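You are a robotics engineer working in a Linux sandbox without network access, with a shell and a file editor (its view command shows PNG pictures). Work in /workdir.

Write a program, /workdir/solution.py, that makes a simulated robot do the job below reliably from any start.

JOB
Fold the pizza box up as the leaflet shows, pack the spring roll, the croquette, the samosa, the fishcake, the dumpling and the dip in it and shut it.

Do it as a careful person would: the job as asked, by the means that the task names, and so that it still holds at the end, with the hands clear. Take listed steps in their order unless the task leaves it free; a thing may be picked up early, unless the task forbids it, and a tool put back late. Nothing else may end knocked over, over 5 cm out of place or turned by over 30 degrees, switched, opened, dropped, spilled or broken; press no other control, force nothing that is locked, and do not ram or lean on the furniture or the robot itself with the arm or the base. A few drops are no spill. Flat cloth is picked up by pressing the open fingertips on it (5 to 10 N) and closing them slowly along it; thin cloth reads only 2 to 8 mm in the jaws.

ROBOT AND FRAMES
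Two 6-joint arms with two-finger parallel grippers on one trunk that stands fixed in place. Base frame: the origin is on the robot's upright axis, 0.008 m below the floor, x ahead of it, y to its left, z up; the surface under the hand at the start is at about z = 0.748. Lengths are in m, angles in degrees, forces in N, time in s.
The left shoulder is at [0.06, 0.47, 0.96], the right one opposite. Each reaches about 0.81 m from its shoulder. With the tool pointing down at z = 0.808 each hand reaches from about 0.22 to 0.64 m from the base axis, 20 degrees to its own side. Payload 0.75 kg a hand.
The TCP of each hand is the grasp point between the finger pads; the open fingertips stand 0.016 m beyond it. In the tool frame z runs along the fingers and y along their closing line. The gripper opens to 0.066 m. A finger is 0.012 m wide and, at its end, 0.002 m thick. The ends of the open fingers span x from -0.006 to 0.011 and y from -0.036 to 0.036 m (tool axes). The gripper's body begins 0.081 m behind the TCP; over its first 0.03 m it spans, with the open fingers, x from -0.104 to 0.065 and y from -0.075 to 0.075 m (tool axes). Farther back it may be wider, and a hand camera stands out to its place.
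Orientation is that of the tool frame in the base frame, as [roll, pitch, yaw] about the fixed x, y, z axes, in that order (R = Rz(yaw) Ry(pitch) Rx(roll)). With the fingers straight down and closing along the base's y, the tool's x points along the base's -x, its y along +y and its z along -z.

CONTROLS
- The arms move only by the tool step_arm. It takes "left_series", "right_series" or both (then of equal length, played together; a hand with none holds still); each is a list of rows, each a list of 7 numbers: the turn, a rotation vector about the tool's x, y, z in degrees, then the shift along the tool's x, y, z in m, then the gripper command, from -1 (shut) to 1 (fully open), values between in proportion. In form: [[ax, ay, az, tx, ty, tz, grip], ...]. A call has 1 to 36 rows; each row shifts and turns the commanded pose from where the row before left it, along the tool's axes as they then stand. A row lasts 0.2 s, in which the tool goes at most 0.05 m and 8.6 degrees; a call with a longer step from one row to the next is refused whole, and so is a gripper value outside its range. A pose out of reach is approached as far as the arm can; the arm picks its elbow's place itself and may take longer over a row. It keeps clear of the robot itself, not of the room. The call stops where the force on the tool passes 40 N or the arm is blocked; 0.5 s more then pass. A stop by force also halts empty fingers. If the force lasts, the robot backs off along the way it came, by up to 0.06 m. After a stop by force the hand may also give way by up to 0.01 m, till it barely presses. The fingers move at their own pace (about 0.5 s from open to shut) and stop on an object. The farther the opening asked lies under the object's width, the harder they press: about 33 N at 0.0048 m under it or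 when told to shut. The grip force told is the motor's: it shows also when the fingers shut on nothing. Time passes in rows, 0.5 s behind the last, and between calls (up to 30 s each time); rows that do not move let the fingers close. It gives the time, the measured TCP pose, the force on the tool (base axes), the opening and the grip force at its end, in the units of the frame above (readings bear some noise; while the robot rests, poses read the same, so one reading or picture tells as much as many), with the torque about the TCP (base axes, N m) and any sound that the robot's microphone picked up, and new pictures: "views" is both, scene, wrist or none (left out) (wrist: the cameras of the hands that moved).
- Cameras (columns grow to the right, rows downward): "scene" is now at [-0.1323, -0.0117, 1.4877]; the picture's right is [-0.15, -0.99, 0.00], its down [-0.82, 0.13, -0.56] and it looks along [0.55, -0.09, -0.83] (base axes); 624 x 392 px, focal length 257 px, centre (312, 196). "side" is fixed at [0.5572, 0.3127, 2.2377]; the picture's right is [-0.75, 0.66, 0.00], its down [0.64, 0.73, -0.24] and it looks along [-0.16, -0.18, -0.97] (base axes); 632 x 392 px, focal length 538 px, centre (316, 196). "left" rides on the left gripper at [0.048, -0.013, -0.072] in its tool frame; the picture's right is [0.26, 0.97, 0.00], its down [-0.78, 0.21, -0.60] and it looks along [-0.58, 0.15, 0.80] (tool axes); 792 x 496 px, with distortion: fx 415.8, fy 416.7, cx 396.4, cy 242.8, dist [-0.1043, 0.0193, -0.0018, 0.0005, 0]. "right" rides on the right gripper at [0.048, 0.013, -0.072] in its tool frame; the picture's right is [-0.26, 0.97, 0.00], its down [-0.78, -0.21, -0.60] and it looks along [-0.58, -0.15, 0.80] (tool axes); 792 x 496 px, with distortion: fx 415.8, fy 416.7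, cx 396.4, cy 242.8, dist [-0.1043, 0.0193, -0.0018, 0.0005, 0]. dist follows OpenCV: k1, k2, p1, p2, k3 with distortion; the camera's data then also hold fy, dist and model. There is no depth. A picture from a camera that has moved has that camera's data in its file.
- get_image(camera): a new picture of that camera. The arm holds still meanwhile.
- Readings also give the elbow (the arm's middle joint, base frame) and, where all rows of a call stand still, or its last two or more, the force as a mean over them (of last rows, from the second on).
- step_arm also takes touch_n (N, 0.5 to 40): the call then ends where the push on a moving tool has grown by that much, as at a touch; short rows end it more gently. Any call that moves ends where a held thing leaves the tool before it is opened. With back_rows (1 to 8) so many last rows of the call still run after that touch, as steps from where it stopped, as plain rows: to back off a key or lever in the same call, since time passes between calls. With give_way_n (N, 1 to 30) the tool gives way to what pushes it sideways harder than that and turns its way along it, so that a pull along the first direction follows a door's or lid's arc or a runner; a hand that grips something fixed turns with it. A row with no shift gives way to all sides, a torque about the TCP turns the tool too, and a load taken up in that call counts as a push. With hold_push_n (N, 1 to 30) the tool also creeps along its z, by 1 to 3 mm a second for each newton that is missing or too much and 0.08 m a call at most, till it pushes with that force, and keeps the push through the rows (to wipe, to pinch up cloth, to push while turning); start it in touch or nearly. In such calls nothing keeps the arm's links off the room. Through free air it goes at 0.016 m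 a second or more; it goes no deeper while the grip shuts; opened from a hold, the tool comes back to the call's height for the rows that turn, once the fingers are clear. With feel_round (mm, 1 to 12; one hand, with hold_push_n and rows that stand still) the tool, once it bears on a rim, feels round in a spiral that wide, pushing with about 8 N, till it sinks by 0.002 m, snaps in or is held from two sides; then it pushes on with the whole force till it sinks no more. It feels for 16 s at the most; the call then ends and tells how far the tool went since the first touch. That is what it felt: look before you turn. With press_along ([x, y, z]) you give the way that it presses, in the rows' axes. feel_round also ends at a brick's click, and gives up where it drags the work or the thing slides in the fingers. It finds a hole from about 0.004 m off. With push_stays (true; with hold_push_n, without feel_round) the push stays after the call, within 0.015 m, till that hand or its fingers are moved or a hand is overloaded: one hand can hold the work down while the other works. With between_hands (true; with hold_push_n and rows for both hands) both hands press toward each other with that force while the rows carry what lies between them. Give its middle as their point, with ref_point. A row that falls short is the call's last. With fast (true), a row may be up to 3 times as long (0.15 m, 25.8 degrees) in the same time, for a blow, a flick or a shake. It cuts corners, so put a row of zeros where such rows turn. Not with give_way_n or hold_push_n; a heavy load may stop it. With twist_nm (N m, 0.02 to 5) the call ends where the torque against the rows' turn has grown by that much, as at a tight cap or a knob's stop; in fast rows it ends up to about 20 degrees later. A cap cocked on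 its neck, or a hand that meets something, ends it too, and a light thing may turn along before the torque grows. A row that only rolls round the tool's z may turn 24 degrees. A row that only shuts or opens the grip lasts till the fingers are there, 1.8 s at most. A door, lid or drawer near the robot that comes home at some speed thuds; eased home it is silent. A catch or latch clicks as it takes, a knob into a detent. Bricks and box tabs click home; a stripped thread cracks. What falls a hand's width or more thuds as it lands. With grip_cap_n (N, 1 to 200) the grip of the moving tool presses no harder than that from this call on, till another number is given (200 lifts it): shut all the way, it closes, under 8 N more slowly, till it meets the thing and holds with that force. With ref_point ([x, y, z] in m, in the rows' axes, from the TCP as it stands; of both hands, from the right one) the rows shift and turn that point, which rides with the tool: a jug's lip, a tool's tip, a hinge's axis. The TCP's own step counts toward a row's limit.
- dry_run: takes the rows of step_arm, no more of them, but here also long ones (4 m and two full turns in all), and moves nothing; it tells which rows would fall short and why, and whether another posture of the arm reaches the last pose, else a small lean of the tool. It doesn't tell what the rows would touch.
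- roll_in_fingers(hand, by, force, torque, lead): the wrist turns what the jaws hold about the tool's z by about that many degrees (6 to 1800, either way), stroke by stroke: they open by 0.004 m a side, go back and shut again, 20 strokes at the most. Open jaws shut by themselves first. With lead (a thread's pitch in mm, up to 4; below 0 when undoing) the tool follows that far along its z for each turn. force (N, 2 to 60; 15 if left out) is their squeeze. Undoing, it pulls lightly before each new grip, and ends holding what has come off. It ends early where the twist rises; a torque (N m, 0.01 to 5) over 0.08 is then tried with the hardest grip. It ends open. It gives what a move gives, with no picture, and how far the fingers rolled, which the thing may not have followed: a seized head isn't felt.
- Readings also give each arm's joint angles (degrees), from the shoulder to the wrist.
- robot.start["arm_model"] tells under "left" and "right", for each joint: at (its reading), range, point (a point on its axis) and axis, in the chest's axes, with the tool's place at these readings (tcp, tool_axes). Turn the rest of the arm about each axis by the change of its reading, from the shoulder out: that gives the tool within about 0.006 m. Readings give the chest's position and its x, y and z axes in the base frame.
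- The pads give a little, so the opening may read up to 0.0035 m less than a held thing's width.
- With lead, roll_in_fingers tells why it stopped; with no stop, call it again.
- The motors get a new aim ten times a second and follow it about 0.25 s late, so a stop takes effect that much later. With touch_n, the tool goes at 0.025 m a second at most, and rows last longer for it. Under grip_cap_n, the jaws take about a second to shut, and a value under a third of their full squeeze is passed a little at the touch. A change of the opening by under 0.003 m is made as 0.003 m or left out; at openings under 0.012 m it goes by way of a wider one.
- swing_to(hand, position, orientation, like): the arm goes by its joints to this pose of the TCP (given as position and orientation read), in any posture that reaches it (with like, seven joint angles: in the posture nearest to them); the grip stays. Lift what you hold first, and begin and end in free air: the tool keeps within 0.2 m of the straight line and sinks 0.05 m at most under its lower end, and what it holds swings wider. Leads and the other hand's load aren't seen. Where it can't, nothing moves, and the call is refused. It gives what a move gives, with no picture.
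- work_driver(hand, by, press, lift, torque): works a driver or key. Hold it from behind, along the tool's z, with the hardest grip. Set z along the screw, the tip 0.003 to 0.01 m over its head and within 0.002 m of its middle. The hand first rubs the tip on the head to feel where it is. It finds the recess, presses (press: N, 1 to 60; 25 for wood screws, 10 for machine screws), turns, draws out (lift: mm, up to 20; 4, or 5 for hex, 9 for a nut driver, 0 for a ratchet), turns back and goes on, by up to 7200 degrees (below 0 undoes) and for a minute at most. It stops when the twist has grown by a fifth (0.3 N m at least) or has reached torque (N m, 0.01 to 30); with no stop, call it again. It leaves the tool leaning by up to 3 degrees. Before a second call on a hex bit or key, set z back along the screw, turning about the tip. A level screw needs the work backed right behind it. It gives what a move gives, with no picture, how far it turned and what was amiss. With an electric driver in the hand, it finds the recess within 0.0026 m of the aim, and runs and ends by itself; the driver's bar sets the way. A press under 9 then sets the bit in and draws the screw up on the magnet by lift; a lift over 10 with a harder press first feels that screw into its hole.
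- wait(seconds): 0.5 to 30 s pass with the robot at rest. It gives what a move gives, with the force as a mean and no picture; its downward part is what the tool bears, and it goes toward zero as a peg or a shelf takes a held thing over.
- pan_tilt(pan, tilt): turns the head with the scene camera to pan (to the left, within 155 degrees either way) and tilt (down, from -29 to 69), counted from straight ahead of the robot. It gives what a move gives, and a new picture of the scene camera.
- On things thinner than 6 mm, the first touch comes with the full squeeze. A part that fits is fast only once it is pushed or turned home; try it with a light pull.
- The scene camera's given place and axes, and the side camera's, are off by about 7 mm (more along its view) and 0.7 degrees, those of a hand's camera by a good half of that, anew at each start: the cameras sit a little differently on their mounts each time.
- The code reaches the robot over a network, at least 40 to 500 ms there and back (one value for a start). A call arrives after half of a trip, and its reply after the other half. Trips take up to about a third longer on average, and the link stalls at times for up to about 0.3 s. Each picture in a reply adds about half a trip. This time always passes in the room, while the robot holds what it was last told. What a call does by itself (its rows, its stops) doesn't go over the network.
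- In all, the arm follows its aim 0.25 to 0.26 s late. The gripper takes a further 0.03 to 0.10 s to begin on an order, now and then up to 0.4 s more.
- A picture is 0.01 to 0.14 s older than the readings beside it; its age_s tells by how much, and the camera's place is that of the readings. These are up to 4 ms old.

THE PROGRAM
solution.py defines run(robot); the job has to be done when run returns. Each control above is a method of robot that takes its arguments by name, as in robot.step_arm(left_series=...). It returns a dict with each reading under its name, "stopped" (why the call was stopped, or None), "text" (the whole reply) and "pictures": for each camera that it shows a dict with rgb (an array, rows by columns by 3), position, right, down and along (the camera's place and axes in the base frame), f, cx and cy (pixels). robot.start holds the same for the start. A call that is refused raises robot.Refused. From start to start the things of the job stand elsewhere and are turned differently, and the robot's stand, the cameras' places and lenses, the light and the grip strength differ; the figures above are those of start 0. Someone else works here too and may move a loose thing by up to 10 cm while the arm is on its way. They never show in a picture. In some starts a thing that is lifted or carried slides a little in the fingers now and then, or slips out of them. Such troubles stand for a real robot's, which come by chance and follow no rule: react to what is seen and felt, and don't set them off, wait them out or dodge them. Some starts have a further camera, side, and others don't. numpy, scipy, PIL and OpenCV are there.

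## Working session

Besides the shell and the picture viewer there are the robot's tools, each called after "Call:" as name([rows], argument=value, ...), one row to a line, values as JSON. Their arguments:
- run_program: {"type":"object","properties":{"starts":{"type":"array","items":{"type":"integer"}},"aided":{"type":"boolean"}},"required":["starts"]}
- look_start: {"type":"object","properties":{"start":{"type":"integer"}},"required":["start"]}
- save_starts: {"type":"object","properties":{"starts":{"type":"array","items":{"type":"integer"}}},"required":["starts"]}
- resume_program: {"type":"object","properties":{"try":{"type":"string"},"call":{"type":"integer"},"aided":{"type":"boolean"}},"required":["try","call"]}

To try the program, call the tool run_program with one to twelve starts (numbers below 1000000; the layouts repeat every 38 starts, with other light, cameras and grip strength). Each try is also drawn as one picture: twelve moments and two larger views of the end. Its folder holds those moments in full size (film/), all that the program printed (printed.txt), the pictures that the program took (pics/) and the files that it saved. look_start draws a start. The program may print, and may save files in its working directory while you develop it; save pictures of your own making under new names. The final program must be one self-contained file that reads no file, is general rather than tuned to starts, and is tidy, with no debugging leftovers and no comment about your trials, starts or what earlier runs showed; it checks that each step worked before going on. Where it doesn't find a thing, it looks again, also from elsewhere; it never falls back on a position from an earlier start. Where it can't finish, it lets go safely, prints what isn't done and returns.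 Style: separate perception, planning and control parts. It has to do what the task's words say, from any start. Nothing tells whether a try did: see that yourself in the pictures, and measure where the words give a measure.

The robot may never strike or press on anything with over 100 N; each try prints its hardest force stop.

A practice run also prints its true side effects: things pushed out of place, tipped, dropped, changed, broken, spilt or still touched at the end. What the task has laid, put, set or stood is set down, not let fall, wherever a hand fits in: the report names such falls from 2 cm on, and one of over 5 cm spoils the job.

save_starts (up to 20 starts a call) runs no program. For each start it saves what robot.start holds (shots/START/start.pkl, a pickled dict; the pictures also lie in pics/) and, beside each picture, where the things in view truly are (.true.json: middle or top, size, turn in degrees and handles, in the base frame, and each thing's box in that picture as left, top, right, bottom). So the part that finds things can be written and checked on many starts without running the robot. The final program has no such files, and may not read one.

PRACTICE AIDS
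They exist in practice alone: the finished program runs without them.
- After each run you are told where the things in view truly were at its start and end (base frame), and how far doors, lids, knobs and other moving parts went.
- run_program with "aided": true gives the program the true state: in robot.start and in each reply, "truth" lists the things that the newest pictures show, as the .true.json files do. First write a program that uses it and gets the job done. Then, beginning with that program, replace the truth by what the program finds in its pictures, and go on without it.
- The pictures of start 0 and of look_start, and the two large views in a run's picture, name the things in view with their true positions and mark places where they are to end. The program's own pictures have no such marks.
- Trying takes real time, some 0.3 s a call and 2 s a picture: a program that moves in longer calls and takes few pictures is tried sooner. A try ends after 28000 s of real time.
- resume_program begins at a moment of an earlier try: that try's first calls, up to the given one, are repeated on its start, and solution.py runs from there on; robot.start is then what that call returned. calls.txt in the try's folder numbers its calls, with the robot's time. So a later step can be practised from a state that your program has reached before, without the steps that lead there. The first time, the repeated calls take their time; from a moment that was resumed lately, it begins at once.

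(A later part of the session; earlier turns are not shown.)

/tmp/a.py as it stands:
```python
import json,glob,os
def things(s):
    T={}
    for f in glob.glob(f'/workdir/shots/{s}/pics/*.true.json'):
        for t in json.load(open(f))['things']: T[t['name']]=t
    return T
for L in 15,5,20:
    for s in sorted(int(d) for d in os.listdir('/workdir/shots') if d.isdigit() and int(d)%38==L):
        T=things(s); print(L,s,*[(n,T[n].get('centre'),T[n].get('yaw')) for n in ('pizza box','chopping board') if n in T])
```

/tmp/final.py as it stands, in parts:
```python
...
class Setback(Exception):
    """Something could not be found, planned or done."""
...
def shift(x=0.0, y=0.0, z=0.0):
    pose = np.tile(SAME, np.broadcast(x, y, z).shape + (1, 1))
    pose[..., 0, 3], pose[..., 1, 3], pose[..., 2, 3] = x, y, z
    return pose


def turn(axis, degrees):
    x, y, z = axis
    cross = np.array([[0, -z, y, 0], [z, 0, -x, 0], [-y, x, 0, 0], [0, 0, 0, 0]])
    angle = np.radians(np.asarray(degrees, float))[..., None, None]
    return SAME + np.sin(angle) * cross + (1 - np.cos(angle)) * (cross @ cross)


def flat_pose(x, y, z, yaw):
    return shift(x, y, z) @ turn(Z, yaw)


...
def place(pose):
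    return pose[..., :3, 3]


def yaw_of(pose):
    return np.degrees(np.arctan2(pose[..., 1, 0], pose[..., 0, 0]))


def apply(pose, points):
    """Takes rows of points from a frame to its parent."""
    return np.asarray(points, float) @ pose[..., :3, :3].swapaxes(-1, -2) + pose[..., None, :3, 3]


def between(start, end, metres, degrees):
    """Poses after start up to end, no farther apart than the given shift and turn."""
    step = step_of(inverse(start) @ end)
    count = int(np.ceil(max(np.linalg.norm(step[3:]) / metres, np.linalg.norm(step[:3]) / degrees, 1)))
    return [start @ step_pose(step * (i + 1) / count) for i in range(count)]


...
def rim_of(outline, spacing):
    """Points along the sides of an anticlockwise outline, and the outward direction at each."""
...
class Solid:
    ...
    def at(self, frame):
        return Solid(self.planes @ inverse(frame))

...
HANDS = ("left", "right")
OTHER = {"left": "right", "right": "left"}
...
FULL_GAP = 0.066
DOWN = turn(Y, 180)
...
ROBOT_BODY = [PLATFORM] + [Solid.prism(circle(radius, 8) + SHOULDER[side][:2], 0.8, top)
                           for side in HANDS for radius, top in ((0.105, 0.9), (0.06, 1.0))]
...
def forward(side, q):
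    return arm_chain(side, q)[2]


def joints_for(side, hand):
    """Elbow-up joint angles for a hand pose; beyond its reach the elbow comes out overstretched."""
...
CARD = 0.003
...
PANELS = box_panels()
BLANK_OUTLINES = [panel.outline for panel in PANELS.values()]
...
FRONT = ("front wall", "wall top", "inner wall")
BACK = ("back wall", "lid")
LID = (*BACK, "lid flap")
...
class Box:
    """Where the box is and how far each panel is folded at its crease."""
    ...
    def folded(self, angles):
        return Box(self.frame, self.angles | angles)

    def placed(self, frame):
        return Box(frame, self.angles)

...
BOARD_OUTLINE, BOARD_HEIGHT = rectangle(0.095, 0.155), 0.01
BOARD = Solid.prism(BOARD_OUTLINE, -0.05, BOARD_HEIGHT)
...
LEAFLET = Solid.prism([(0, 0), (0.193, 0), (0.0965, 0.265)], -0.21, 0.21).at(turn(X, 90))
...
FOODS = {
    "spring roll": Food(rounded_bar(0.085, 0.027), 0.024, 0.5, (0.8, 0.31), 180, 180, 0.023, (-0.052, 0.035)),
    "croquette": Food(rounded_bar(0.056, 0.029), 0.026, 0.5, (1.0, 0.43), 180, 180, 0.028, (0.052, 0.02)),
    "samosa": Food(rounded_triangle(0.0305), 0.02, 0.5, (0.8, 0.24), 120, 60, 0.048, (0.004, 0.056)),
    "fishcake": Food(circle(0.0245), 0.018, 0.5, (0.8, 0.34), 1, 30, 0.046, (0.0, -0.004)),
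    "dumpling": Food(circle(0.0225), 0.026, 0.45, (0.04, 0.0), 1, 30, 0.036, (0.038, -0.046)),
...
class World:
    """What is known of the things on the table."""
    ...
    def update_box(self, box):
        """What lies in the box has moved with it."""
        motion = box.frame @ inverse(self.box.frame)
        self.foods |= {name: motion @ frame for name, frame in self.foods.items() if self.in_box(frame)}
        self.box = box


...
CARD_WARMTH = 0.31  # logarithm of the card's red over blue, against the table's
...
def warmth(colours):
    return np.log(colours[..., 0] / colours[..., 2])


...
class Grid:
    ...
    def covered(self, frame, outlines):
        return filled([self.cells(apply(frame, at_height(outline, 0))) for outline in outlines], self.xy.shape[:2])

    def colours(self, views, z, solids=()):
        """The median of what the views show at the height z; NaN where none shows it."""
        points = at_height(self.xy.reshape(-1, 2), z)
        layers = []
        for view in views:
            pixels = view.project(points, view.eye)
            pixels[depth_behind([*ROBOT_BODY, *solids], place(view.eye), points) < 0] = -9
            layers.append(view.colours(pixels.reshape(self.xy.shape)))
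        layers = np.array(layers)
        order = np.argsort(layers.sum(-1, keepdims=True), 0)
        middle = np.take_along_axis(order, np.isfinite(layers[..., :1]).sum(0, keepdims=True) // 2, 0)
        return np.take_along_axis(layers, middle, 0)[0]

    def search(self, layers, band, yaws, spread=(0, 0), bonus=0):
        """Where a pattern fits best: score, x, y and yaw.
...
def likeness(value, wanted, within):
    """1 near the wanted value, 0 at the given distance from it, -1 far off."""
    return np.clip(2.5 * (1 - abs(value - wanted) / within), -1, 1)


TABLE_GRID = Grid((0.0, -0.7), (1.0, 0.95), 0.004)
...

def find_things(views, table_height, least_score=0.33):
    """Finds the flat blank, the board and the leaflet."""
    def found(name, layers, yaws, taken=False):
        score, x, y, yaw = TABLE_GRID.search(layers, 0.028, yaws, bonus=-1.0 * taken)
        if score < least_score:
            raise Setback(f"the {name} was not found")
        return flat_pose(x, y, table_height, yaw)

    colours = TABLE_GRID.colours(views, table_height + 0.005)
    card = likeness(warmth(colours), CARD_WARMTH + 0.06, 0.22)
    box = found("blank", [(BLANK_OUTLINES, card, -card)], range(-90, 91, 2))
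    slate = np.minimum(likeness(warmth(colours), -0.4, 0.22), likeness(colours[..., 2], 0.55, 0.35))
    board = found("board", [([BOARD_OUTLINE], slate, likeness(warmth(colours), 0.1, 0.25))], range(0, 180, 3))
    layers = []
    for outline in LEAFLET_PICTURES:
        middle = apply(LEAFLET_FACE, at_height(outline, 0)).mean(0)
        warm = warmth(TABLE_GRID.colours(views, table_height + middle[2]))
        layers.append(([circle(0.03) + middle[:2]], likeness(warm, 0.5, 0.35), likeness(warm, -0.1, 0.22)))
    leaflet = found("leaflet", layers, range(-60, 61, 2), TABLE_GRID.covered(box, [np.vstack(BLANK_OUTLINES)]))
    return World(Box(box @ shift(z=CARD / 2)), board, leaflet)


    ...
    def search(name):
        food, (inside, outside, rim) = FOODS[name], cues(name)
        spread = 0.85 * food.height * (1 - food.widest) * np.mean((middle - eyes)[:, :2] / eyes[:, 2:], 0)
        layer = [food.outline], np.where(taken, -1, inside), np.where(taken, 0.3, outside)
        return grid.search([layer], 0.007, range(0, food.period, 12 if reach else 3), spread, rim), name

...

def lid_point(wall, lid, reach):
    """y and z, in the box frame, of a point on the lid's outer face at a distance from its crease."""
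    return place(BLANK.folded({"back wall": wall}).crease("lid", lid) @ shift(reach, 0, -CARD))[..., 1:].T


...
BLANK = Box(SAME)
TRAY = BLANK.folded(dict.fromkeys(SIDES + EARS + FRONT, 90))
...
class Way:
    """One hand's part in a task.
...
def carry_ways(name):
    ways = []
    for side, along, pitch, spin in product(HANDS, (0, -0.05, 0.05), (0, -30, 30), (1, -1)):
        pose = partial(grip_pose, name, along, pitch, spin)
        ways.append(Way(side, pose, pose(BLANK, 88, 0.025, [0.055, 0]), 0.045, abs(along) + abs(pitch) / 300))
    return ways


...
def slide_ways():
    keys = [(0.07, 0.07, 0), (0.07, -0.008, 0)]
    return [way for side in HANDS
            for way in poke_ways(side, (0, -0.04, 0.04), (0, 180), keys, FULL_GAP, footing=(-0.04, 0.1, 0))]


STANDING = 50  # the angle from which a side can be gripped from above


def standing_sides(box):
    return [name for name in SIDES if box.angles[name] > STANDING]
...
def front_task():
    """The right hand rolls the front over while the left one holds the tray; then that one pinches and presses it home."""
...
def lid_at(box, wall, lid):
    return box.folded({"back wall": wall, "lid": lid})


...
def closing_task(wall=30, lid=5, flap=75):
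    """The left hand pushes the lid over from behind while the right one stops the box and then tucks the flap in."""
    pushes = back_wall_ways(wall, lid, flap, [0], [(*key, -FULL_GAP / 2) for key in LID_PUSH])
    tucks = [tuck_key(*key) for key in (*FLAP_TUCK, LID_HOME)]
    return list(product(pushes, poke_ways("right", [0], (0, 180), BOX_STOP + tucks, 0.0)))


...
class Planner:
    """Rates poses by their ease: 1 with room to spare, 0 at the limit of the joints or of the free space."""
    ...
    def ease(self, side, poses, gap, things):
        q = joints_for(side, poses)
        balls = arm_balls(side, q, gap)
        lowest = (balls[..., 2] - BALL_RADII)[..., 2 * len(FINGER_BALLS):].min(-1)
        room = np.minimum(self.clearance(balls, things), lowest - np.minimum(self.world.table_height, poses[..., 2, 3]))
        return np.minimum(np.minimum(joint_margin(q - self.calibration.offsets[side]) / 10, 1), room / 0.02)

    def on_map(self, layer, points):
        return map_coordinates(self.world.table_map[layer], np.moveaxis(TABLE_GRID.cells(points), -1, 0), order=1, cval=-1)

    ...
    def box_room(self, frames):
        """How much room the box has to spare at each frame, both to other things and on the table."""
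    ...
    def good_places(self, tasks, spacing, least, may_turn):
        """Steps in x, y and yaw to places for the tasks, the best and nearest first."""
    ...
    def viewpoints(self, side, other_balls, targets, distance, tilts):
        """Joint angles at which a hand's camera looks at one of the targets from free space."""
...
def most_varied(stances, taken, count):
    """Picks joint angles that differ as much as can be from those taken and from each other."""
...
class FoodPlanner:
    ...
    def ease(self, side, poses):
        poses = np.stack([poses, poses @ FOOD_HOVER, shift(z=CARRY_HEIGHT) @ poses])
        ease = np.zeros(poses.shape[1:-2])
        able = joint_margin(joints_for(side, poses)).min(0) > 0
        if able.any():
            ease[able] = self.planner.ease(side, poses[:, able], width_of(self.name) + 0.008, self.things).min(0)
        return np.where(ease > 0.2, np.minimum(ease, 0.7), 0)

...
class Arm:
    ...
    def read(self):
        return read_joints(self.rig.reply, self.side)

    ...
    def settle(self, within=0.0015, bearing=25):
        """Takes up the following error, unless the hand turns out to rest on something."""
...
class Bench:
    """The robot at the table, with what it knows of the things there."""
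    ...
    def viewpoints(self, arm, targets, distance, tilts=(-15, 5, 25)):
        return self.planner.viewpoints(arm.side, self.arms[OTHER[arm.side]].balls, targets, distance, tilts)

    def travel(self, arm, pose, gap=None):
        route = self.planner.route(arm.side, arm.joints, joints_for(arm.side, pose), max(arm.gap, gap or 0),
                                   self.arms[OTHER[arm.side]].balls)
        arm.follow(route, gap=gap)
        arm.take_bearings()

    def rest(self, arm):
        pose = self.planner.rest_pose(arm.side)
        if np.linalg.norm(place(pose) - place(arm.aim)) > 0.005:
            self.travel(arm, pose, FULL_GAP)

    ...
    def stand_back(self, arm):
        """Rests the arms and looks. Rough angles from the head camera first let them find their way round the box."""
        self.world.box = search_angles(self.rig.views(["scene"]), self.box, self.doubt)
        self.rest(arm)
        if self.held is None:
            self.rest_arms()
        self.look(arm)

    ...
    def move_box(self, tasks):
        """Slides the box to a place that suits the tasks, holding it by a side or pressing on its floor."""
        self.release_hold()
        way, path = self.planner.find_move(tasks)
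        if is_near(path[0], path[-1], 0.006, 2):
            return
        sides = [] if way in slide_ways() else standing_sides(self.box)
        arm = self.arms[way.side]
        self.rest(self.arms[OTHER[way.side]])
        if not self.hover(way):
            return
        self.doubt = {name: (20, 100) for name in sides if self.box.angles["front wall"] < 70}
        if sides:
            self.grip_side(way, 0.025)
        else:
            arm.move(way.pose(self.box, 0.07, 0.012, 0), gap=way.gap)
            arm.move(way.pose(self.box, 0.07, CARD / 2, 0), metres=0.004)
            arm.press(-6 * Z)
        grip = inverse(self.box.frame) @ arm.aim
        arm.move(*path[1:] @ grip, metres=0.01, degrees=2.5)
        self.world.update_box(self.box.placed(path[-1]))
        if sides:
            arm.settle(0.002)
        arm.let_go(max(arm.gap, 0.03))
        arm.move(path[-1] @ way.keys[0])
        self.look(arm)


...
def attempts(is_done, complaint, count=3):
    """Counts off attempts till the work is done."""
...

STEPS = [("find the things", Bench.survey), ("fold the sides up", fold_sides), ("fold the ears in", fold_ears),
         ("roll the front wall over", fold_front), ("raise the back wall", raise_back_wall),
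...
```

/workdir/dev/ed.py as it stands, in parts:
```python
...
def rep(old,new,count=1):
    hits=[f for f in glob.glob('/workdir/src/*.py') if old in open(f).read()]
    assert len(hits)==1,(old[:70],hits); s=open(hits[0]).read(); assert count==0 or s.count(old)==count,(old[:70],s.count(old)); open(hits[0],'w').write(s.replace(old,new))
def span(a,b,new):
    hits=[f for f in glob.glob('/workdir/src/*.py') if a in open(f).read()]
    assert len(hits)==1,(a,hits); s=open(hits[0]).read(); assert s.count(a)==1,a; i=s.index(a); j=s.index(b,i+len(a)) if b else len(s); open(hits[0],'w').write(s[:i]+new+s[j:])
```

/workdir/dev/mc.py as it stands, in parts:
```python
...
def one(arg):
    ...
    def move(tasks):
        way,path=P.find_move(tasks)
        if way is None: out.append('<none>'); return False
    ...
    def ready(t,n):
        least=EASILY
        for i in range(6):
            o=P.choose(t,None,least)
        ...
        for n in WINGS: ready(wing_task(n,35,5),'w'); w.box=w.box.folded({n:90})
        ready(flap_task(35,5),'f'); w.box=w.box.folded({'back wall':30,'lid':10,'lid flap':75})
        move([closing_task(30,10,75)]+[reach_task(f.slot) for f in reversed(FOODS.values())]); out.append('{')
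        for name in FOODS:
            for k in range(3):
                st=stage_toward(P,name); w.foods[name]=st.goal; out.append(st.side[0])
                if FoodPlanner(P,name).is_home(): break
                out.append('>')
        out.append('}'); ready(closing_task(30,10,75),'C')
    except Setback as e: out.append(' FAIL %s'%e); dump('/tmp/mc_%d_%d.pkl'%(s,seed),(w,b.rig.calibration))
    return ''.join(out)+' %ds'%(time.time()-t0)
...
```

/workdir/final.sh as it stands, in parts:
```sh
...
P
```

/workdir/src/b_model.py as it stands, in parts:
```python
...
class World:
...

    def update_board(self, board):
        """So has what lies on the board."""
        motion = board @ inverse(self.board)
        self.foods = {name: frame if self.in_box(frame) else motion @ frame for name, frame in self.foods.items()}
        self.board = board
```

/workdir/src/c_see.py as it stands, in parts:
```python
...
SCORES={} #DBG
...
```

```bash
cd /workdir && python3 /tmp/a.py | awk '$2>1000'; sed -n 100,226p src/g_fold.py
```

```text
15 3815 ('pizza box', [0.626, 0.274, 0.734], -25.0) ('chopping board', [0.42, -0.114, 0.738], -140.0)
15 3853 ('pizza box', [0.626, 0.273, 0.745], -25.0) ('chopping board', [0.42, -0.114, 0.748], -140.0)
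15 3891 ('pizza box', [0.626, 0.273, 0.735], -25.0) ('chopping board', [0.42, -0.114, 0.739], -140.0)
15 3929 ('pizza box', [0.563, 0.196, 0.733], -25.0) ('chopping board', [0.357, -0.191, 0.737], -140.0)
15 3967 ('pizza box', [0.626, 0.274, 0.74], -25.0) ('chopping board', [0.42, -0.114, 0.744], -140.0)
15 4005 ('pizza box', [0.626, 0.273, 0.739], -25.0) ('chopping board', [0.42, -0.114, 0.742], -140.0)
15 4043 ('pizza box', [0.626, 0.273, 0.743], -25.0) ('chopping board', [0.42, -0.114, 0.747], -140.0)
15 4081 ('pizza box', [0.626, 0.273, 0.732], -25.0) ('chopping board', [0.42, -0.114, 0.736], -140.0)
5 3805 ('pizza box', [0.336, 0.27, 0.741], -13.0) ('chopping board', [0.511, -0.133, 0.745], -145.0)
5 3843 ('pizza box', [0.386, 0.22, 0.75], -13.0)
5 3881 ('pizza box', [0.336, 0.27, 0.742], -13.0)
5 3919 ('pizza box', [0.336, 0.27, 0.741], -13.0) ('chopping board', [0.511, -0.133, 0.744], -145.0)
5 3957 ('pizza box', [0.386, 0.221, 0.749], -13.0)
5 3995 ('pizza box', [0.336, 0.27, 0.737], -13.0) ('chopping board', [0.511, -0.133, 0.74], -145.0)
20 3820 ('pizza box', [0.358, 0.299, 0.74], -13.0) ('chopping board', [0.406, -0.125, 0.744], -141.0)
20 3858 ('pizza box', [0.358, 0.299, 0.739], -13.0) ('chopping board', [0.406, -0.125, 0.742], -141.0)
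20 3896 ('pizza box', [0.458, 0.305, 0.748], -13.0) ('chopping board', [0.506, -0.119, 0.751], -141.0)
20 3934 ('pizza box', [0.358, 0.299, 0.747], -13.0) ('chopping board', [0.406, -0.125, 0.75], -141.0)
20 3972 ('pizza box', [0.358, 0.299, 0.736], -13.0) ('chopping board', [0.406, -0.125, 0.739], -141.0)
20 4010 ('pizza box', [0.458, 0.305, 0.748], -13.0) ('chopping board', [0.506, -0.119, 0.751], -141.0)
            arm = bench.arms[way.side]
            bench.doubt = {name: (20, 110)}
            bench.grip_side(way, SIDE_GRIP)
            overfold(arm, partial(way.pose, bench.box, radius=SIDE_GRIP), 90, OVERFOLD[name], 20)
            bench.expect(dict.fromkeys(carried_by([name]), 0) | {name: 85})
            bench.look(arm)


def twist(bench, way, name, box, seconds):
    """Grips an upright panel from above and turns it about its crease, which then lies as in the given box."""
    arm, angle = bench.arms[way.side], bench.box.angles[name]
    aside = shift(*place(way.pose(bench.box, angle)) - place(way.pose(box, angle)))
    arm.move(*aside @ way.pose(box, angle, back=[0.04, 0]), gap=way.gap)
    arm.settle()
    arm.grip_card()
    overfold(arm, partial(way.pose, box), angle, OVERFOLD[name], seconds)
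    bench.expect({name: 90})
    bench.look(arm)


def fold_ears(bench):
    for name in EARS:
        side = PANELS[name].parent
        for _ in bends(bench, name, 84 if "back" in name else 75):
            way, _ = bench.get_ready(ear_task(name, *rounded_angles(bench.box, [name])))
            bench.doubt = {side: (74, 96), name: (0, 130)}
            twist(bench, way, name, bench.box.folded({side: 90}), 20)


def roll_front_over(bench, wedge):
    """Shut fingers lift the front; opened, one curls it over the ears while the other stands the wall up."""
    arm, pose = bench.arms[wedge.side], partial(wedge.pose, bench.box)
    bench.slip_under(arm, pose([-0.222, -0.205], 0.005, [32, 38]), 0.4, -3.2)
    snap('right') #DBG
    arm.move(*pose([-0.192, -0.175, -0.15], [0.022, 0.043, 0.063], 40), metres=0.008)
    snap('right') #DBG
    arm.move(pose(-0.15, 0.063, 43, -0.026), gap=0.052, metres=0.012)
    arm.move(*pose([-0.119, -0.092, -0.071, -0.069], [0.075, 0.076, 0.069, 0.049], 43, -0.026), metres=0.006)
    snap('right') #DBG
    curl = inverse(bench.box.frame) @ arm.aim
    bench.expect({"front wall": 90, "wall top": 68, "inner wall": 12})
    bench.release_hold()
    bench.glance(bench.arms[OTHER[wedge.side]])
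    if not is_near(bench.box.frame @ curl, arm.aim, 0.008):
        arm.move(bench.box.frame @ curl, metres=0.004)
        bench.glance(bench.arms[OTHER[wedge.side]])


def pinch_front(bench, pinch):
    """The hand pinches the inner wall ever lower against the front wall, and so also feels where that stands."""
    arm, helper, box = bench.arms[pinch.side], bench.arms[OTHER[pinch.side]], bench.box

    def astride(gap, z, lean=0):
        return pinch.pose(box, -HALF_LENGTH - 0.002, z, lean, gap / 2)

    def sink_to(pose, **options):
        arm.move(*[pose] * 3, metres=0.008, finger=0, **options)
        snap('left') #DBG
        if arm.is_held_up(0.009):
            raise Setback("the fingers do not get down beside the front wall")

    bench.travel(arm, box.frame @ pinch.keys[0], pinch.gap)
    arm.settle()
    arm.move(pinch.pose(box, WALL_TOP_EDGE, 0.052, 0), metres=0.008)
    sink_to(pinch.pose(box, WALL_TOP_EDGE, 0.036, 0), push=-6 * Z)
    for gap, z in (0.04, 0.034), (0.035, 0.025), (0.031, 0.014), (0.029, 0.007), (0.022, 0.007):
        sink_to(astride(gap, z), gap=gap, squeeze=FULL_SQUEEZE if z < 0.01 else 15, push=-5 * Z * (z > 0.02))
    helper.back_off(0.09)
    for _ in attempts(lambda: arm.gap < 0.0093, "the inner wall does not come up to the front wall", 6):
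        # Rocking lets the inner wall rise as its tabs scrape over the floor.
        arm.move(astride(0.016, 0.009, 6), *[astride(0.011, 0.009)] * 4, degrees=1.5, gap=0)
        snap('left') #DBG
    thickness = arm.gap
    if thickness < 2 * CARD:
        raise Setback("the inner wall slipped out of the jaws")
    # Stroke by stroke the fingers work the inner wall down, so that the tabs sink into their slots.
    for _ in range(5):
        if not bench.rig.clicks:
            arm.stay(gap=thickness + 0.003, push=0)
            arm.move(*[astride(0.011, 0.01, 4)] * 2)
            arm.stay(4, gap=0)
            arm.move(astride(0.011, 0.01, -4), degrees=1.5, push=-12 * Z)
            arm.stay(6, gap=thickness - 0.0005)
            snap('left') #DBG
    bench.expect(dict.fromkeys(FRONT, 90))
    bench.rest(helper)
    _, face, _ = apply(inverse(box.frame), arm.fingertip(arm.finger_toward(-box.frame[:3, 1])))[0]
    bench.world.update_box(bench.box.placed(box.frame @ shift(y=face + HALF_LENGTH + 0.001)))
    arm.let_go(FULL_GAP)
    arm.move(pinch.pose(bench.box, -0.085, 0.1, 0), metres=0.012)
    snap('left') #DBG


def press_tabs_in(bench, way):
    arm, pose = bench.arms[way.side], partial(way.pose, bench.box, lean=0)
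    bench.travel(arm, bench.box.frame @ way.keys[0], 0)
    for aside, newtons in (0, 20), (0.003, 24), (-0.003, 24):
        arm.move(pose(WALL_TOP_EDGE + aside, 0.061))
        arm.settle()
        arm.move(pose(WALL_TOP_EDGE + aside, 0.054), metres=0.004)
        arm.press(-12 * Z)
        arm.stay(5, push=-newtons * Z)
        snap('left') #DBG
        arm.stay(4, push=0)
        arm.move(pose(WALL_TOP_EDGE + aside, 0.085))
        if bench.rig.clicks:
            return


def fold_front(bench):
    """The front is locked once its tabs have been heard to click."""
    for _ in attempts(lambda: bench.rig.clicks, "the tabs of the front wall do not click in"):
        wedge, _, pinch, press = bench.get_ready(front_task())
        bench.doubt = dict.fromkeys(FRONT, (0, 90))
        roll_front_over(bench, wedge)
        pinch_front(bench, pinch)
        if not bench.rig.clicks:
            bench.look(bench.arms[pinch.side])
        if bench.box.angles["front wall"] > 75:
            bench.doubt = dict.fromkeys(FRONT, (0, 90))
            press_tabs_in(bench, press)
        if not bench.rig.clicks:
            bench.stand_back(bench.arms[pinch.side])
    bench.expect(dict.fromkeys(SIDES + EARS[:2] + FRONT, 90))
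    bench.doubt = {}
```

```bash
cd /workdir && sed -n 36,170p src/a_geom.py; cat src/d_zfood.py; cat dev/ed.py
```

```text
def unit(v):
    v = np.asarray(v, float)
    return v / np.maximum(np.linalg.norm(v, axis=-1, keepdims=True), 1e-12)


def shift(x=0.0, y=0.0, z=0.0):
    pose = np.tile(SAME, np.broadcast(x, y, z).shape + (1, 1))
    pose[..., 0, 3], pose[..., 1, 3], pose[..., 2, 3] = x, y, z
    return pose


def turn(axis, degrees):
    x, y, z = axis
    cross = np.array([[0, -z, y, 0], [z, 0, -x, 0], [-y, x, 0, 0], [0, 0, 0, 0]])
    angle = np.radians(np.asarray(degrees, float))[..., None, None]
    return SAME + np.sin(angle) * cross + (1 - np.cos(angle)) * (cross @ cross)


def flat_pose(x, y, z, yaw):
    return shift(x, y, z) @ turn(Z, yaw)


def step_pose(step):
    """Pose from a rotation vector and a shift."""
    pose = shift(*step[3:])
    pose[:3, :3] = cv2.Rodrigues(np.radians(step[:3]))[0]
    return pose


def step_of(pose):
    return np.r_[Rotation.from_matrix(pose[:3, :3]).as_rotvec(degrees=True), pose[:3, 3]]


def axes(z, x):
    """Orientation with the given z axis whose x axis lies nearest to the given one."""
    z = unit(z)
    x = unit(x - z * np.dot(x, z))
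    pose = SAME.copy()
    pose[:3, :3] = np.column_stack([x, np.cross(z, x), z])
    return pose


def inverse(pose):
    return np.linalg.inv(pose)


def place(pose):
    return pose[..., :3, 3]


def yaw_of(pose):
    return np.degrees(np.arctan2(pose[..., 1, 0], pose[..., 0, 0]))


def apply(pose, points):
    """Takes rows of points from a frame to its parent."""
    return np.asarray(points, float) @ pose[..., :3, :3].swapaxes(-1, -2) + pose[..., None, :3, 3]


def between(start, end, metres, degrees):
    """Poses after start up to end, no farther apart than the given shift and turn."""
    step = step_of(inverse(start) @ end)
    count = int(np.ceil(max(np.linalg.norm(step[3:]) / metres, np.linalg.norm(step[:3]) / degrees, 1)))
    return [start @ step_pose(step * (i + 1) / count) for i in range(count)]


def is_near(pose, other, metres=0.02, degrees=8):
    return len(between(pose, other, metres, degrees)) == 1


def rectangle(x, y):
    return np.array([(x, -y), (x, y), (-x, y), (-x, -y)])


def circle(radius, corners=12):
    angles = np.arange(corners) * 2 * np.pi / corners
    return radius * np.column_stack([np.cos(angles), np.sin(angles)])


def at_height(outline, z):
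    return np.column_stack([outline, np.full(len(outline), z)])


def rim_of(outline, spacing):
    """Points along the sides of an anticlockwise outline, and the outward direction at each."""
    points, outward = [], []
    corners = at_height(outline, 0)
    for a, b in zip(corners, np.roll(corners, -1, 0)):
        count = int(np.linalg.norm(b - a) / spacing)
        points += [a + (b - a) * (i + 0.5) / count for i in range(count)]
        outward += [np.cross(unit(b - a), Z)] * count
    return np.reshape(points, (-1, 3)), np.reshape(outward, (-1, 3))


class Solid:
    """A convex body, given by the planes of its faces."""

    def __init__(self, planes):
        self.planes = planes

    @classmethod
    def prism(cls, outline, low, high):
        hull = ConvexHull(np.vstack([at_height(outline, low), at_height(outline, high)]))
        return cls(np.unique(hull.equations.round(7) + 0.0, axis=0))

    def at(self, frame):
        return Solid(self.planes @ inverse(frame))

    def heights(self, points):
        """How far the points lie above each face; the first axis counts the faces."""
        flat = self.planes[:, :3] @ points.reshape(-1, 3).T + self.planes[:, 3:]
        return flat.reshape(-1, *points.shape[:-1])

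    def distance(self, points):
        return self.heights(points).max(0)

    def hit(self, origin, rays):
        """How far along each unit ray from the origin the body is met."""
        closing = -self.planes[:, :3] @ rays.T
        closing[abs(closing) < 1e-12] = 1e-12
        crossing = self.heights(origin[None]) / closing
        enters = np.where(closing > 0, crossing, 0).max(0)
        leaves = np.where(closing < 0, crossing, np.inf).min(0)
        return np.where((enters < leaves) & (leaves > 0), enters, np.inf)


def depth_behind(solids, origin, points):
    """How far behind each point the line of sight first meets a solid; negative where the point is hidden."""
    ranges = np.linalg.norm(points - origin, axis=1)
    rays = (points - origin) / ranges[:, None]
    return np.min([solid.hit(origin, rays) for solid in solids], axis=0) - ranges


# ===========================================================================
# Planning: taking the foods to the box
# ===========================================================================

CARRY_HEIGHT = 0.07  # of a food's underside over the table
FOOD_HOVER = shift(0.022, 0, -0.075)  # from a grip to where the hand's camera sees the whole food
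Stage = namedtuple("Stage", "merit name side grip goal")  # the hand's pose in the food's frame, and the food's next frame


def width_of(name):
    return np.ptp(FOODS[name].outline[:, 1])


def grips_on(name):
    """Hand poses in a food's frame, and the merit of each: the more upright the better."""
    step, height = FOODS[name].grip_step, np.clip(FOODS[name].height / 2, 0.01, 0.012)
    turns = product(range(0, 360, step), (0, -15, 15, -25, 25, -33, 33), (0, -15, 15, -28, 28) if step == 180 else [0])
    yaw, pitch, roll = np.transpose([angles for angles in turns if np.hypot(*angles[1:]) < 34])
    poses = flat_pose(0, 0, height, yaw) @ turn(Y, pitch) @ turn(X, roll) @ DOWN @ shift(z=0.0065 - abs(roll) / 20000)
    return poses, 1 - (pitch / 55) ** 2 - (roll / 40) ** 2


class FoodPlanner:
    """Finds the hand, the grip and the place for one food's next move."""

    def __init__(self, planner, name):
        self.planner, self.world, self.name = planner, planner.world, name
        self.grips, self.grip_merits = grips_on(name)
        self.others = [FOOD_SOLIDS[other].at(frame) for other, frame in self.world.foods.items() if other != name]
        self.things = [(LEAFLET.at(self.world.leaflet), 0.015)]
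        self.things += [(solid, -0.005) for solid in self.others + self.world.box.solids[1:]]

    def ease(self, side, poses):
        poses = np.stack([poses, poses @ FOOD_HOVER, shift(z=CARRY_HEIGHT) @ poses])
        ease = np.zeros(poses.shape[1:-2])
        able = joint_margin(joints_for(side, poses)).min(0) > 0
        if able.any():
            ease[able] = self.planner.ease(side, poses[:, able], width_of(self.name) + 0.008, self.things).min(0)
        return np.where(ease > 0.2, np.minimum(ease, 0.7), 0)

    def carry_path(self, start, stage, margin=0):
        """Hand poses on the level way from over the start to over the goal, turning as the wrist allows; else None."""
        shortest = yaw_of(inverse(start) @ stage.goal)
        for turned in shortest, shortest - 360 * np.sign(shortest):
            count = int(max(np.linalg.norm(place(stage.goal) - place(start)) / 0.02, abs(turned) / 6)) + 2
            x, y, _ = np.linspace(place(start), place(stage.goal), count).T
            yaws = yaw_of(start) + np.linspace(0, turned, count)
            poses = flat_pose(x, y, self.world.table_height + CARRY_HEIGHT, yaws) @ stage.grip
            q = joints_for(stage.side, poses) - self.planner.calibration.offsets[stage.side]
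            if abs(turned) < 200 and joint_margin(q).min() > margin and abs(np.diff(q, axis=0)).max() < 40:
                return poses
        return None

    def free(self, frames):
        """Those of the frames at which the food touches no other."""
        rim = apply(frames, np.vstack([rim_of(FOODS[self.name].outline, 0.004)[0], np.zeros(3)]))
        return frames[np.min([solid.distance(rim).min(-1) for solid in self.others + ROBOT_BODY], axis=0) > 0.003]

    def best_stage(self, start, goals):
        stages = []
        for side in HANDS:
            merits = self.ease(side, start @ self.grips) * self.grip_merits
            grips = self.grips[merits > 0]
            merits = self.ease(side, goals[:, None] @ grips) * merits[merits > 0]
            merits *= 1 - abs(yaw_of(inverse(start) @ goals))[:, None] / 900
            stages += [Stage(merits[i, j], self.name, side, grips[j], goals[i]) for i, j in np.argwhere(merits > 0)]
        stages.sort(key=lambda stage: -stage.merit)
        return next((stage for stage in stages if self.carry_path(start, stage) is not None), None)

    def slots(self):
        """The food's frames at its place in the box or, if that is taken, at the nearest free one."""
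        slot = np.array(FOODS[self.name].slot)
        yaws = (90, 270) if FOODS[self.name].period == 180 else range(0, 360, 30)
        for spot in [slot, *sorted(product(np.linspace(-0.05, 0.05, 11), repeat=2), key=lambda s: np.linalg.norm(s - slot))]:
            frames = self.free(self.world.box.frame @ flat_pose(*spot, CARD / 2, yaws))
            if len(frames):
                return frames
        raise Setback(f"there is no room for the {self.name} in the box")

    def is_home(self):
        return np.linalg.norm(place(self.world.foods[self.name]) - place(self.slots()[0])) < 0.02

    def halfway_places(self):
        """Places on the board or in the box where one hand can leave the food for the other, the likeliest first."""
        spots = [self.world.board @ shift(x, y, BOARD_HEIGHT)
                 for x, y in product(np.linspace(-0.06, 0.06, 5), np.linspace(-0.12, 0.12, 9))]
        spots += [self.world.box.frame @ shift(x, y, CARD / 2) for x, y in product((-0.04, 0), (-0.04, -0.01))]
        spots.sort(key=lambda spot: max(np.linalg.norm(place(spot) - SHOULDER[side]) for side in HANDS))
        places = [self.free(spot @ turn(Z, range(0, 360, 30))) for spot in spots]
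        return [frames for frames in places if len(frames)][:12]

    def next_stage(self):
        """The move to the food's slot or, if no hand can make that, to a place from which one can; else None."""
        start, slots = self.world.foods[self.name], self.slots()
        stage = self.best_stage(start, slots)
        for frames in [] if stage else self.halfway_places():
            onward = [self.best_stage(frame, slots) is not None for frame in frames]
            stage = self.best_stage(start, frames[onward])
            if stage:
                break
        return stage


def stage_toward(planner, name):
    """The next move of that food or, if it is hemmed in, of a neighbour."""
    foods = planner.world.foods
    spans = {other: np.linalg.norm(place(frame) - place(foods[name])) for other, frame in foods.items()}
    for other in sorted(spans, key=spans.get):
        food_planner = FoodPlanner(planner, other)
        if spans[other] < 0.08 and not food_planner.is_home() and (stage := food_planner.next_stage()):
            return stage
    raise Setback(f"no hand can take the {name} to the box")


import sys,glob
def rep(old,new,count=1):
    hits=[f for f in glob.glob('/workdir/src/*.py') if old in open(f).read()]
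    assert len(hits)==1,(old[:70],hits); s=open(hits[0]).read(); assert count==0 or s.count(old)==count,(old[:70],s.count(old)); open(hits[0],'w').write(s.replace(old,new))
def span(a,b,new):
    hits=[f for f in glob.glob('/workdir/src/*.py') if a in open(f).read()]
    assert len(hits)==1,(a,hits); s=open(hits[0]).read(); assert s.count(a)==1,a; i=s.index(a); j=s.index(b,i+len(a)) if b else len(s); open(hits[0],'w').write(s[:i]+new+s[j:])
```

```bash
cd /workdir && cat > src/d_zshove.py <<'E'
# ===========================================================================
# Planning: getting the board out of the way and back
# ===========================================================================

Shove = namedtuple("Shove", "side poses goal")  # hand poses down behind the thing, along and up again; the thing's last frame


def shoves(planner, frame, outline, height, distances):
    """Ways to shove a square-cut thing by one of its sides with both open fingers, the shortest first.

    The hand heads for the thing's middle, squarely or a little askew, so that the thing does not turn.
    """
    things = planner.things() + [(solid, 0) for solid in planner.world.box.solids]
    for distance, skew, heading in product(distances, (0, -0.3, 0.3), range(0, 360, 90)):
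        axis, half = frame @ turn(Z, heading), (outline @ turn(Z, heading)[:2, 0]).max()
        along = np.array([-0.02, -0.02, distance - 0.005, distance - 0.02]) - half
        keys = axis @ shift(along, skew * along, height + np.array([0.07, 0, 0, 0.07]))
        options = [(side, keys @ turn(Y, lean) @ turn(Z, roll) @ DOWN)
                   for lean, side, roll in product((0, -15, 15, -30, 30, -45), HANDS, (0, 180))]
        eases = [min(*planner.ease(side, poses[:2], FULL_GAP, things), *planner.ease(side, poses[2:], FULL_GAP, things[:1]), 0.3)
                 * (np.ptp(joints_for(side, poses), axis=0).max() < 90) for side, poses in options]
        if max(eases) > 0:
            yield Shove(*options[np.argmax(eases)], shift(*axis[:3, :2] @ (distance, skew * distance)) @ frame)


def board_room(planner, frame):
    """How much room the board has to spare at a frame; a corner may overhang the table a little."""
    rim = apply(frame, rim_of(BOARD_OUTLINE, 0.01)[0])
    solids = [*planner.world.box.solids, *ROBOT_BODY, LEAFLET.at(planner.world.leaflet)]
    return min(planner.on_map(0, rim).min() + 0.025, *[solid.distance(rim).min() for solid in solids]) - 0.008


def leaves_workplace(planner, board, least):
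    """Whether the board at a frame leaves places where both hands get at the box, to roll the front over and to shut it."""
    world = copy(planner.world)
    world.update_board(board)
    for box, task in (TRAY.folded(dict.fromkeys(FRONT, 0)), front_task()), (lid_at(TRAY, 30, 5), closing_task()):
        world.box = box.placed(world.box.frame)
        if not len(Planner(world, planner.calibration).good_places([task], 0.0125, least, True)):
            return False
    return True


def shove_aside(planner):
    """The least shove of the board that makes room for the work; None if there is room, or if no shove helps."""
    board = planner.world.board
    if leaves_workplace(planner, board, 0):
        return None
    return next((shove for shove in shoves(planner, board, BOARD_OUTLINE, 0.003, (0.03, 0.08, 0.12, 0.16, 0.2))
                 if board_room(planner, shove.goal) > 0 and leaves_workplace(planner, shove.goal, 0.25)), None)


def shove_back(planner):
    """The shove that brings the board nearest to where it first lay; None if none gains much."""
    world = planner.world
    options = [shove for shove in shoves(planner, world.board, BOARD_OUTLINE, 0.003, np.arange(0.02, 0.25, 0.01))
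               if world.astray(shove.goal) < min(0.025, 0.5 * world.astray(world.board)) and board_room(planner, shove.goal) > 0]
    return min(options, key=lambda shove: world.astray(shove.goal), default=None)


def shove_clear(planner):
    """The shove that gets the shut box best out of the board's way back."""
    world, floor = planner.world, PANELS["floor"].outline
    track = [BOARD.at(frame) for frame in between(world.board, world.board_home, 0.02, 10)]

    def distance(shove):
        return min(0.02, *[solid.distance(apply(shove.goal, rim_of(floor, 0.01)[0])).min() for solid in track])

    def has_room(shove):
        room = planner.box_room(np.array([world.box.frame, *between(world.box.frame, shove.goal, 0.02, 10)]))
        return room.min() > min(room[0], 0) - 0.005

    options = list(filter(has_room, shoves(planner, world.box.frame, floor, 0.025, np.arange(0.02, 0.21, 0.02))))
    if not options:
        raise Setback("the box can't be got out of the board's way")
    return max(options, key=distance)


E
cat > src/k_board.py <<'E'
# ===========================================================================
# Control: making room on a cramped table, and tidying up
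# ===========================================================================

def do_shove(bench, shove):
    arm = bench.arms[shove.side]
    above, behind, end, away = shove.poses
    bench.rest(bench.arms[OTHER[shove.side]])
    bench.travel(arm, above, FULL_GAP)
    arm.move(shift(z=0.008) @ behind)
    arm.settle()
    arm.move(behind, end, end, metres=0.006)
    dbg('shove',shove.side,mm(place(behind)),'->',mm(place(end)),'lag',mm(place(arm.hand)-place(end)),'goal',mm(place(shove.goal)),round(yaw_of(shove.goal))) #DBG
    arm.move(shift(z=0.005 + end[2, 3] - away[2, 3]) @ away, away)


def shove_board(bench, shove):
    """Shoves the board and then finds it anew."""
    world, arm = bench.world, bench.arms["right"]
    do_shove(bench, shove)
    world.update_board(shove.goal)
    bench.rest(bench.arms["left"])
    views = bench.rig.views(["scene"])
    for q in most_varied(bench.viewpoints(arm, [place(world.board)], 0.33, (-15, 5, 25, 40)), [arm.joints], 2):
        bench.travel(arm, forward(arm.side, q), FULL_GAP)
        views += bench.rig.views([arm.side])
    world.update_board(find_board(views, world.table_height, yaw_of(world.board)))
    dbg('board',mm(place(world.board)),round(yaw_of(world.board)),'%.2f'%SCORES['board'],len(views),'astray',mm(world.astray(world.board))) #DBG


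def make_room(bench):
    """Where the board leaves the hands no place to work on the box, it is shoved aside for the while."""
    for _ in range(3):
        shove = shove_aside(bench.planner)
        if shove is None:
            return
        shove_board(bench, shove)


def put_board_back(bench):
    world = bench.world
    for _ in attempts(lambda: world.astray(world.board) < 0.038, "the board does not get back", 5):
        if shove := shove_back(bench.planner):
            shove_board(bench, shove)
        else:
            shove = shove_clear(bench.planner)
            do_shove(bench, shove)
            world.update_box(bench.box.placed(shove.goal))
            bench.stand_back(bench.arms[shove.side])


E
cat > /tmp/e.py <<'E'
exec(open('/workdir/dev/ed.py').read())
span('def find_things(','    layers = []','''def find_on_table(name, layers, yaws, table_height, least_score, taken=False):
    score, x, y, yaw = TABLE_GRID.search(layers, 0.028, yaws, bonus=-1.0 * taken)
    SCORES[name]=score #DBG
    if score < least_score:
        raise Setback(f"the {name} was not found")
    return flat_pose(x, y, table_height, yaw)


def find_board(views, table_height, middle_yaw=90, least_score=0.33):
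    colours = TABLE_GRID.colours(views, table_height + 0.005)
    slate = np.minimum(likeness(warmth(colours), -0.4, 0.22), likeness(colours[..., 2], 0.55, 0.35))
    return find_on_table("board", [([BOARD_OUTLINE], slate, likeness(warmth(colours), 0.1, 0.25))],
                         middle_yaw + np.arange(-90, 90, 3), table_height, least_score)


def find_things(views, table_height, least_score=0.33):
    """Finds the flat blank, the board and the leaflet."""
    card = likeness(warmth(TABLE_GRID.colours(views, table_height + 0.005)), CARD_WARMTH + 0.06, 0.22)
    box = find_on_table("blank", [(BLANK_OUTLINES, card, -card)], range(-90, 91, 2), table_height, least_score)
''')
rep('''    leaflet = found("leaflet", layers, range(-60, 61, 2), TABLE_GRID.covered(box, [np.vstack(BLANK_OUTLINES)]))
    return World(Box(box @ shift(z=CARD / 2)), board, leaflet)''','''    leaflet = find_on_table("leaflet", layers, range(-60, 61, 2), table_height, least_score,
                            TABLE_GRID.covered(box, [np.vstack(BLANK_OUTLINES)]))
    return World(Box(box @ shift(z=CARD / 2)), find_board(views, table_height, least_score=least_score), leaflet)''')
rep('''    def update_board(self, board):
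        """So has what lies on the board."""''','''    def astray(self, board):
        """How far the board at that frame is from where it first lay."""
        return np.linalg.norm(place(board) - place(self.board_home))

    def update_board(self, board):
        """What lies on the board has moved with it."""''')
rep('''def lid_point(wall''','''def slide_pose(x, tilt, roll, box, z):
    """The open fingers stand one behind the other over the floor panel; the hand leans toward the robot by the tilt."""
    return box.frame @ shift(x, 0.07, z) @ turn(-Y, tilt) @ turn(Z, roll) @ DOWN


def lid_point(wall''')
span('''    keys = [(0.07, 0.07, 0), (0.07, -0.008, 0)]''','\n\n\nSTANDING','''    ways = []
    for side, x, tilt, roll in product(HANDS, (0, -0.04, 0.04), (0, 25), (0, 180)):
        pose = partial(slide_pose, x, tilt, roll)
        ways.append(Way(side, pose, pose(BLANK, [0.07, -0.008]), FULL_GAP, 2 * abs(x) + tilt / 80, footing=(-0.04, 0.1, 0)))
    return ways''')
rep('''            arm.move(way.pose(self.box, 0.07, 0.012, 0), gap=way.gap)
            arm.move(way.pose(self.box, 0.07, CARD / 2, 0), metres=0.004)''','''            arm.move(way.pose(self.box, 0.012), gap=way.gap)
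            arm.move(way.pose(self.box, CARD / 2), metres=0.004)''')
span('STEPS = [','\n\n\ndef see','''STEPS = [("find the things", Bench.survey), ("see that there is room to work", make_room),
         ("fold the sides up", fold_sides), ("fold the ears in", fold_ears), ("roll the front wall over", fold_front),
         ("raise the back wall", raise_back_wall), ("fold the wings in", fold_wings), ("fold the lid flap in", fold_flap),
         ("bring the box to the board", bring_box_near), *[(f"pack the {name}", partial(pack, name=name)) for name in FOODS],
         ("shut the box", shut_box), ("see that the board is in its place", put_board_back)]''')
E
python3 /tmp/e.py; python3 - <<'E'
s=open('/workdir/dev/mc.py').read()
s=s.replace("""ready(closing_task(30,10,75),'C')
""","""ready(closing_task(30,10,75),'C'); w.box=w.box.folded(dict.fromkeys(LID,90))
        for _ in attempts(lambda: w.astray(w.board)<0.038,'board',5):
            if sh:=shove_back(P): out.append(' BACK(%s %s)'%(sh.side[0],mm(place(sh.goal)-place(w.board)))); w.update_board(sh.goal)
            else: sh=shove_clear(P); out.append(' CLEAR(%s %s)'%(sh.side[0],mm(place(sh.goal)-place(w.box.frame)))); w.update_box(w.box.placed(sh.goal))
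""")
open('/workdir/dev/mc.py','w').write(s)
E
./final.sh /tmp/final.py; OMP_NUM_THREADS=1 timeout 570 python3 dev/mc.py 0:1 91 395 96 271 129 81
```

```text
unused: []
2801 lines; longest 133 ; debris []
 winding path
094_271 L5 #0: SHOVE(r 79 -15 0 27s) nrrrpp [58,25,48] o [56,25,48] frrppo [51,26,-40] eee [41,15,-40] e [33,1,-8] RLwwf [33,1,-8] {r>lrrrrr}C CLEAR(l -3 -20 0) CLEAR(r 3 20 0) CLEAR(l -3 -20 0) CLEAR(r 3 20 0) CLEAR(l -3 -20 0) FAIL board 91s
090_81 L5 #0: SHOVE(r 79 -14 0 21s) nrrppp [55,25,48] oofrrrrppoo [55,27,-48] e [51,25,-48] ee [36,7,-24] e [33,1,-8] RLwwf [33,1,-8] {r>lrrrrr}C CLEAR(l -3 -20 0) CLEAR(r 3 20 0) CLEAR(l -3 -20 0) CLEAR(r 3 20 0) CLEAR(l -3 -20 0) FAIL board 82s
094_91 L15 #0: SHOVE(r -62 -51 0 26s) <none><none> FAIL f 27s
101_395 L15 #0: SHOVE(r -61 -51 0 27s) n1r1 SLIDE[59,27,-24] rrrpp [53,21,48] ofrrppppo [53,24,-48] eee [51,22,-8] e [50,19,-40] R [49,17,0] Lwwf [44,12,-16] {lllr>lrr}C CLEAR(l 44 71 0) BACK(r 61 51 0) 56s
094_129 L15 #0: <none><none> FAIL f 57s
094_96 L20 #0: SHOVE(l 19 -23 0 6s) nr1rpp SLIDE[41,36,-9] po [34,34,8] frrpppoo [37,32,-12] e0eee [34,29,-16] R [38,24,0] Lwwf [31,20,-8] {lllr>lr>lr}C 31s
```

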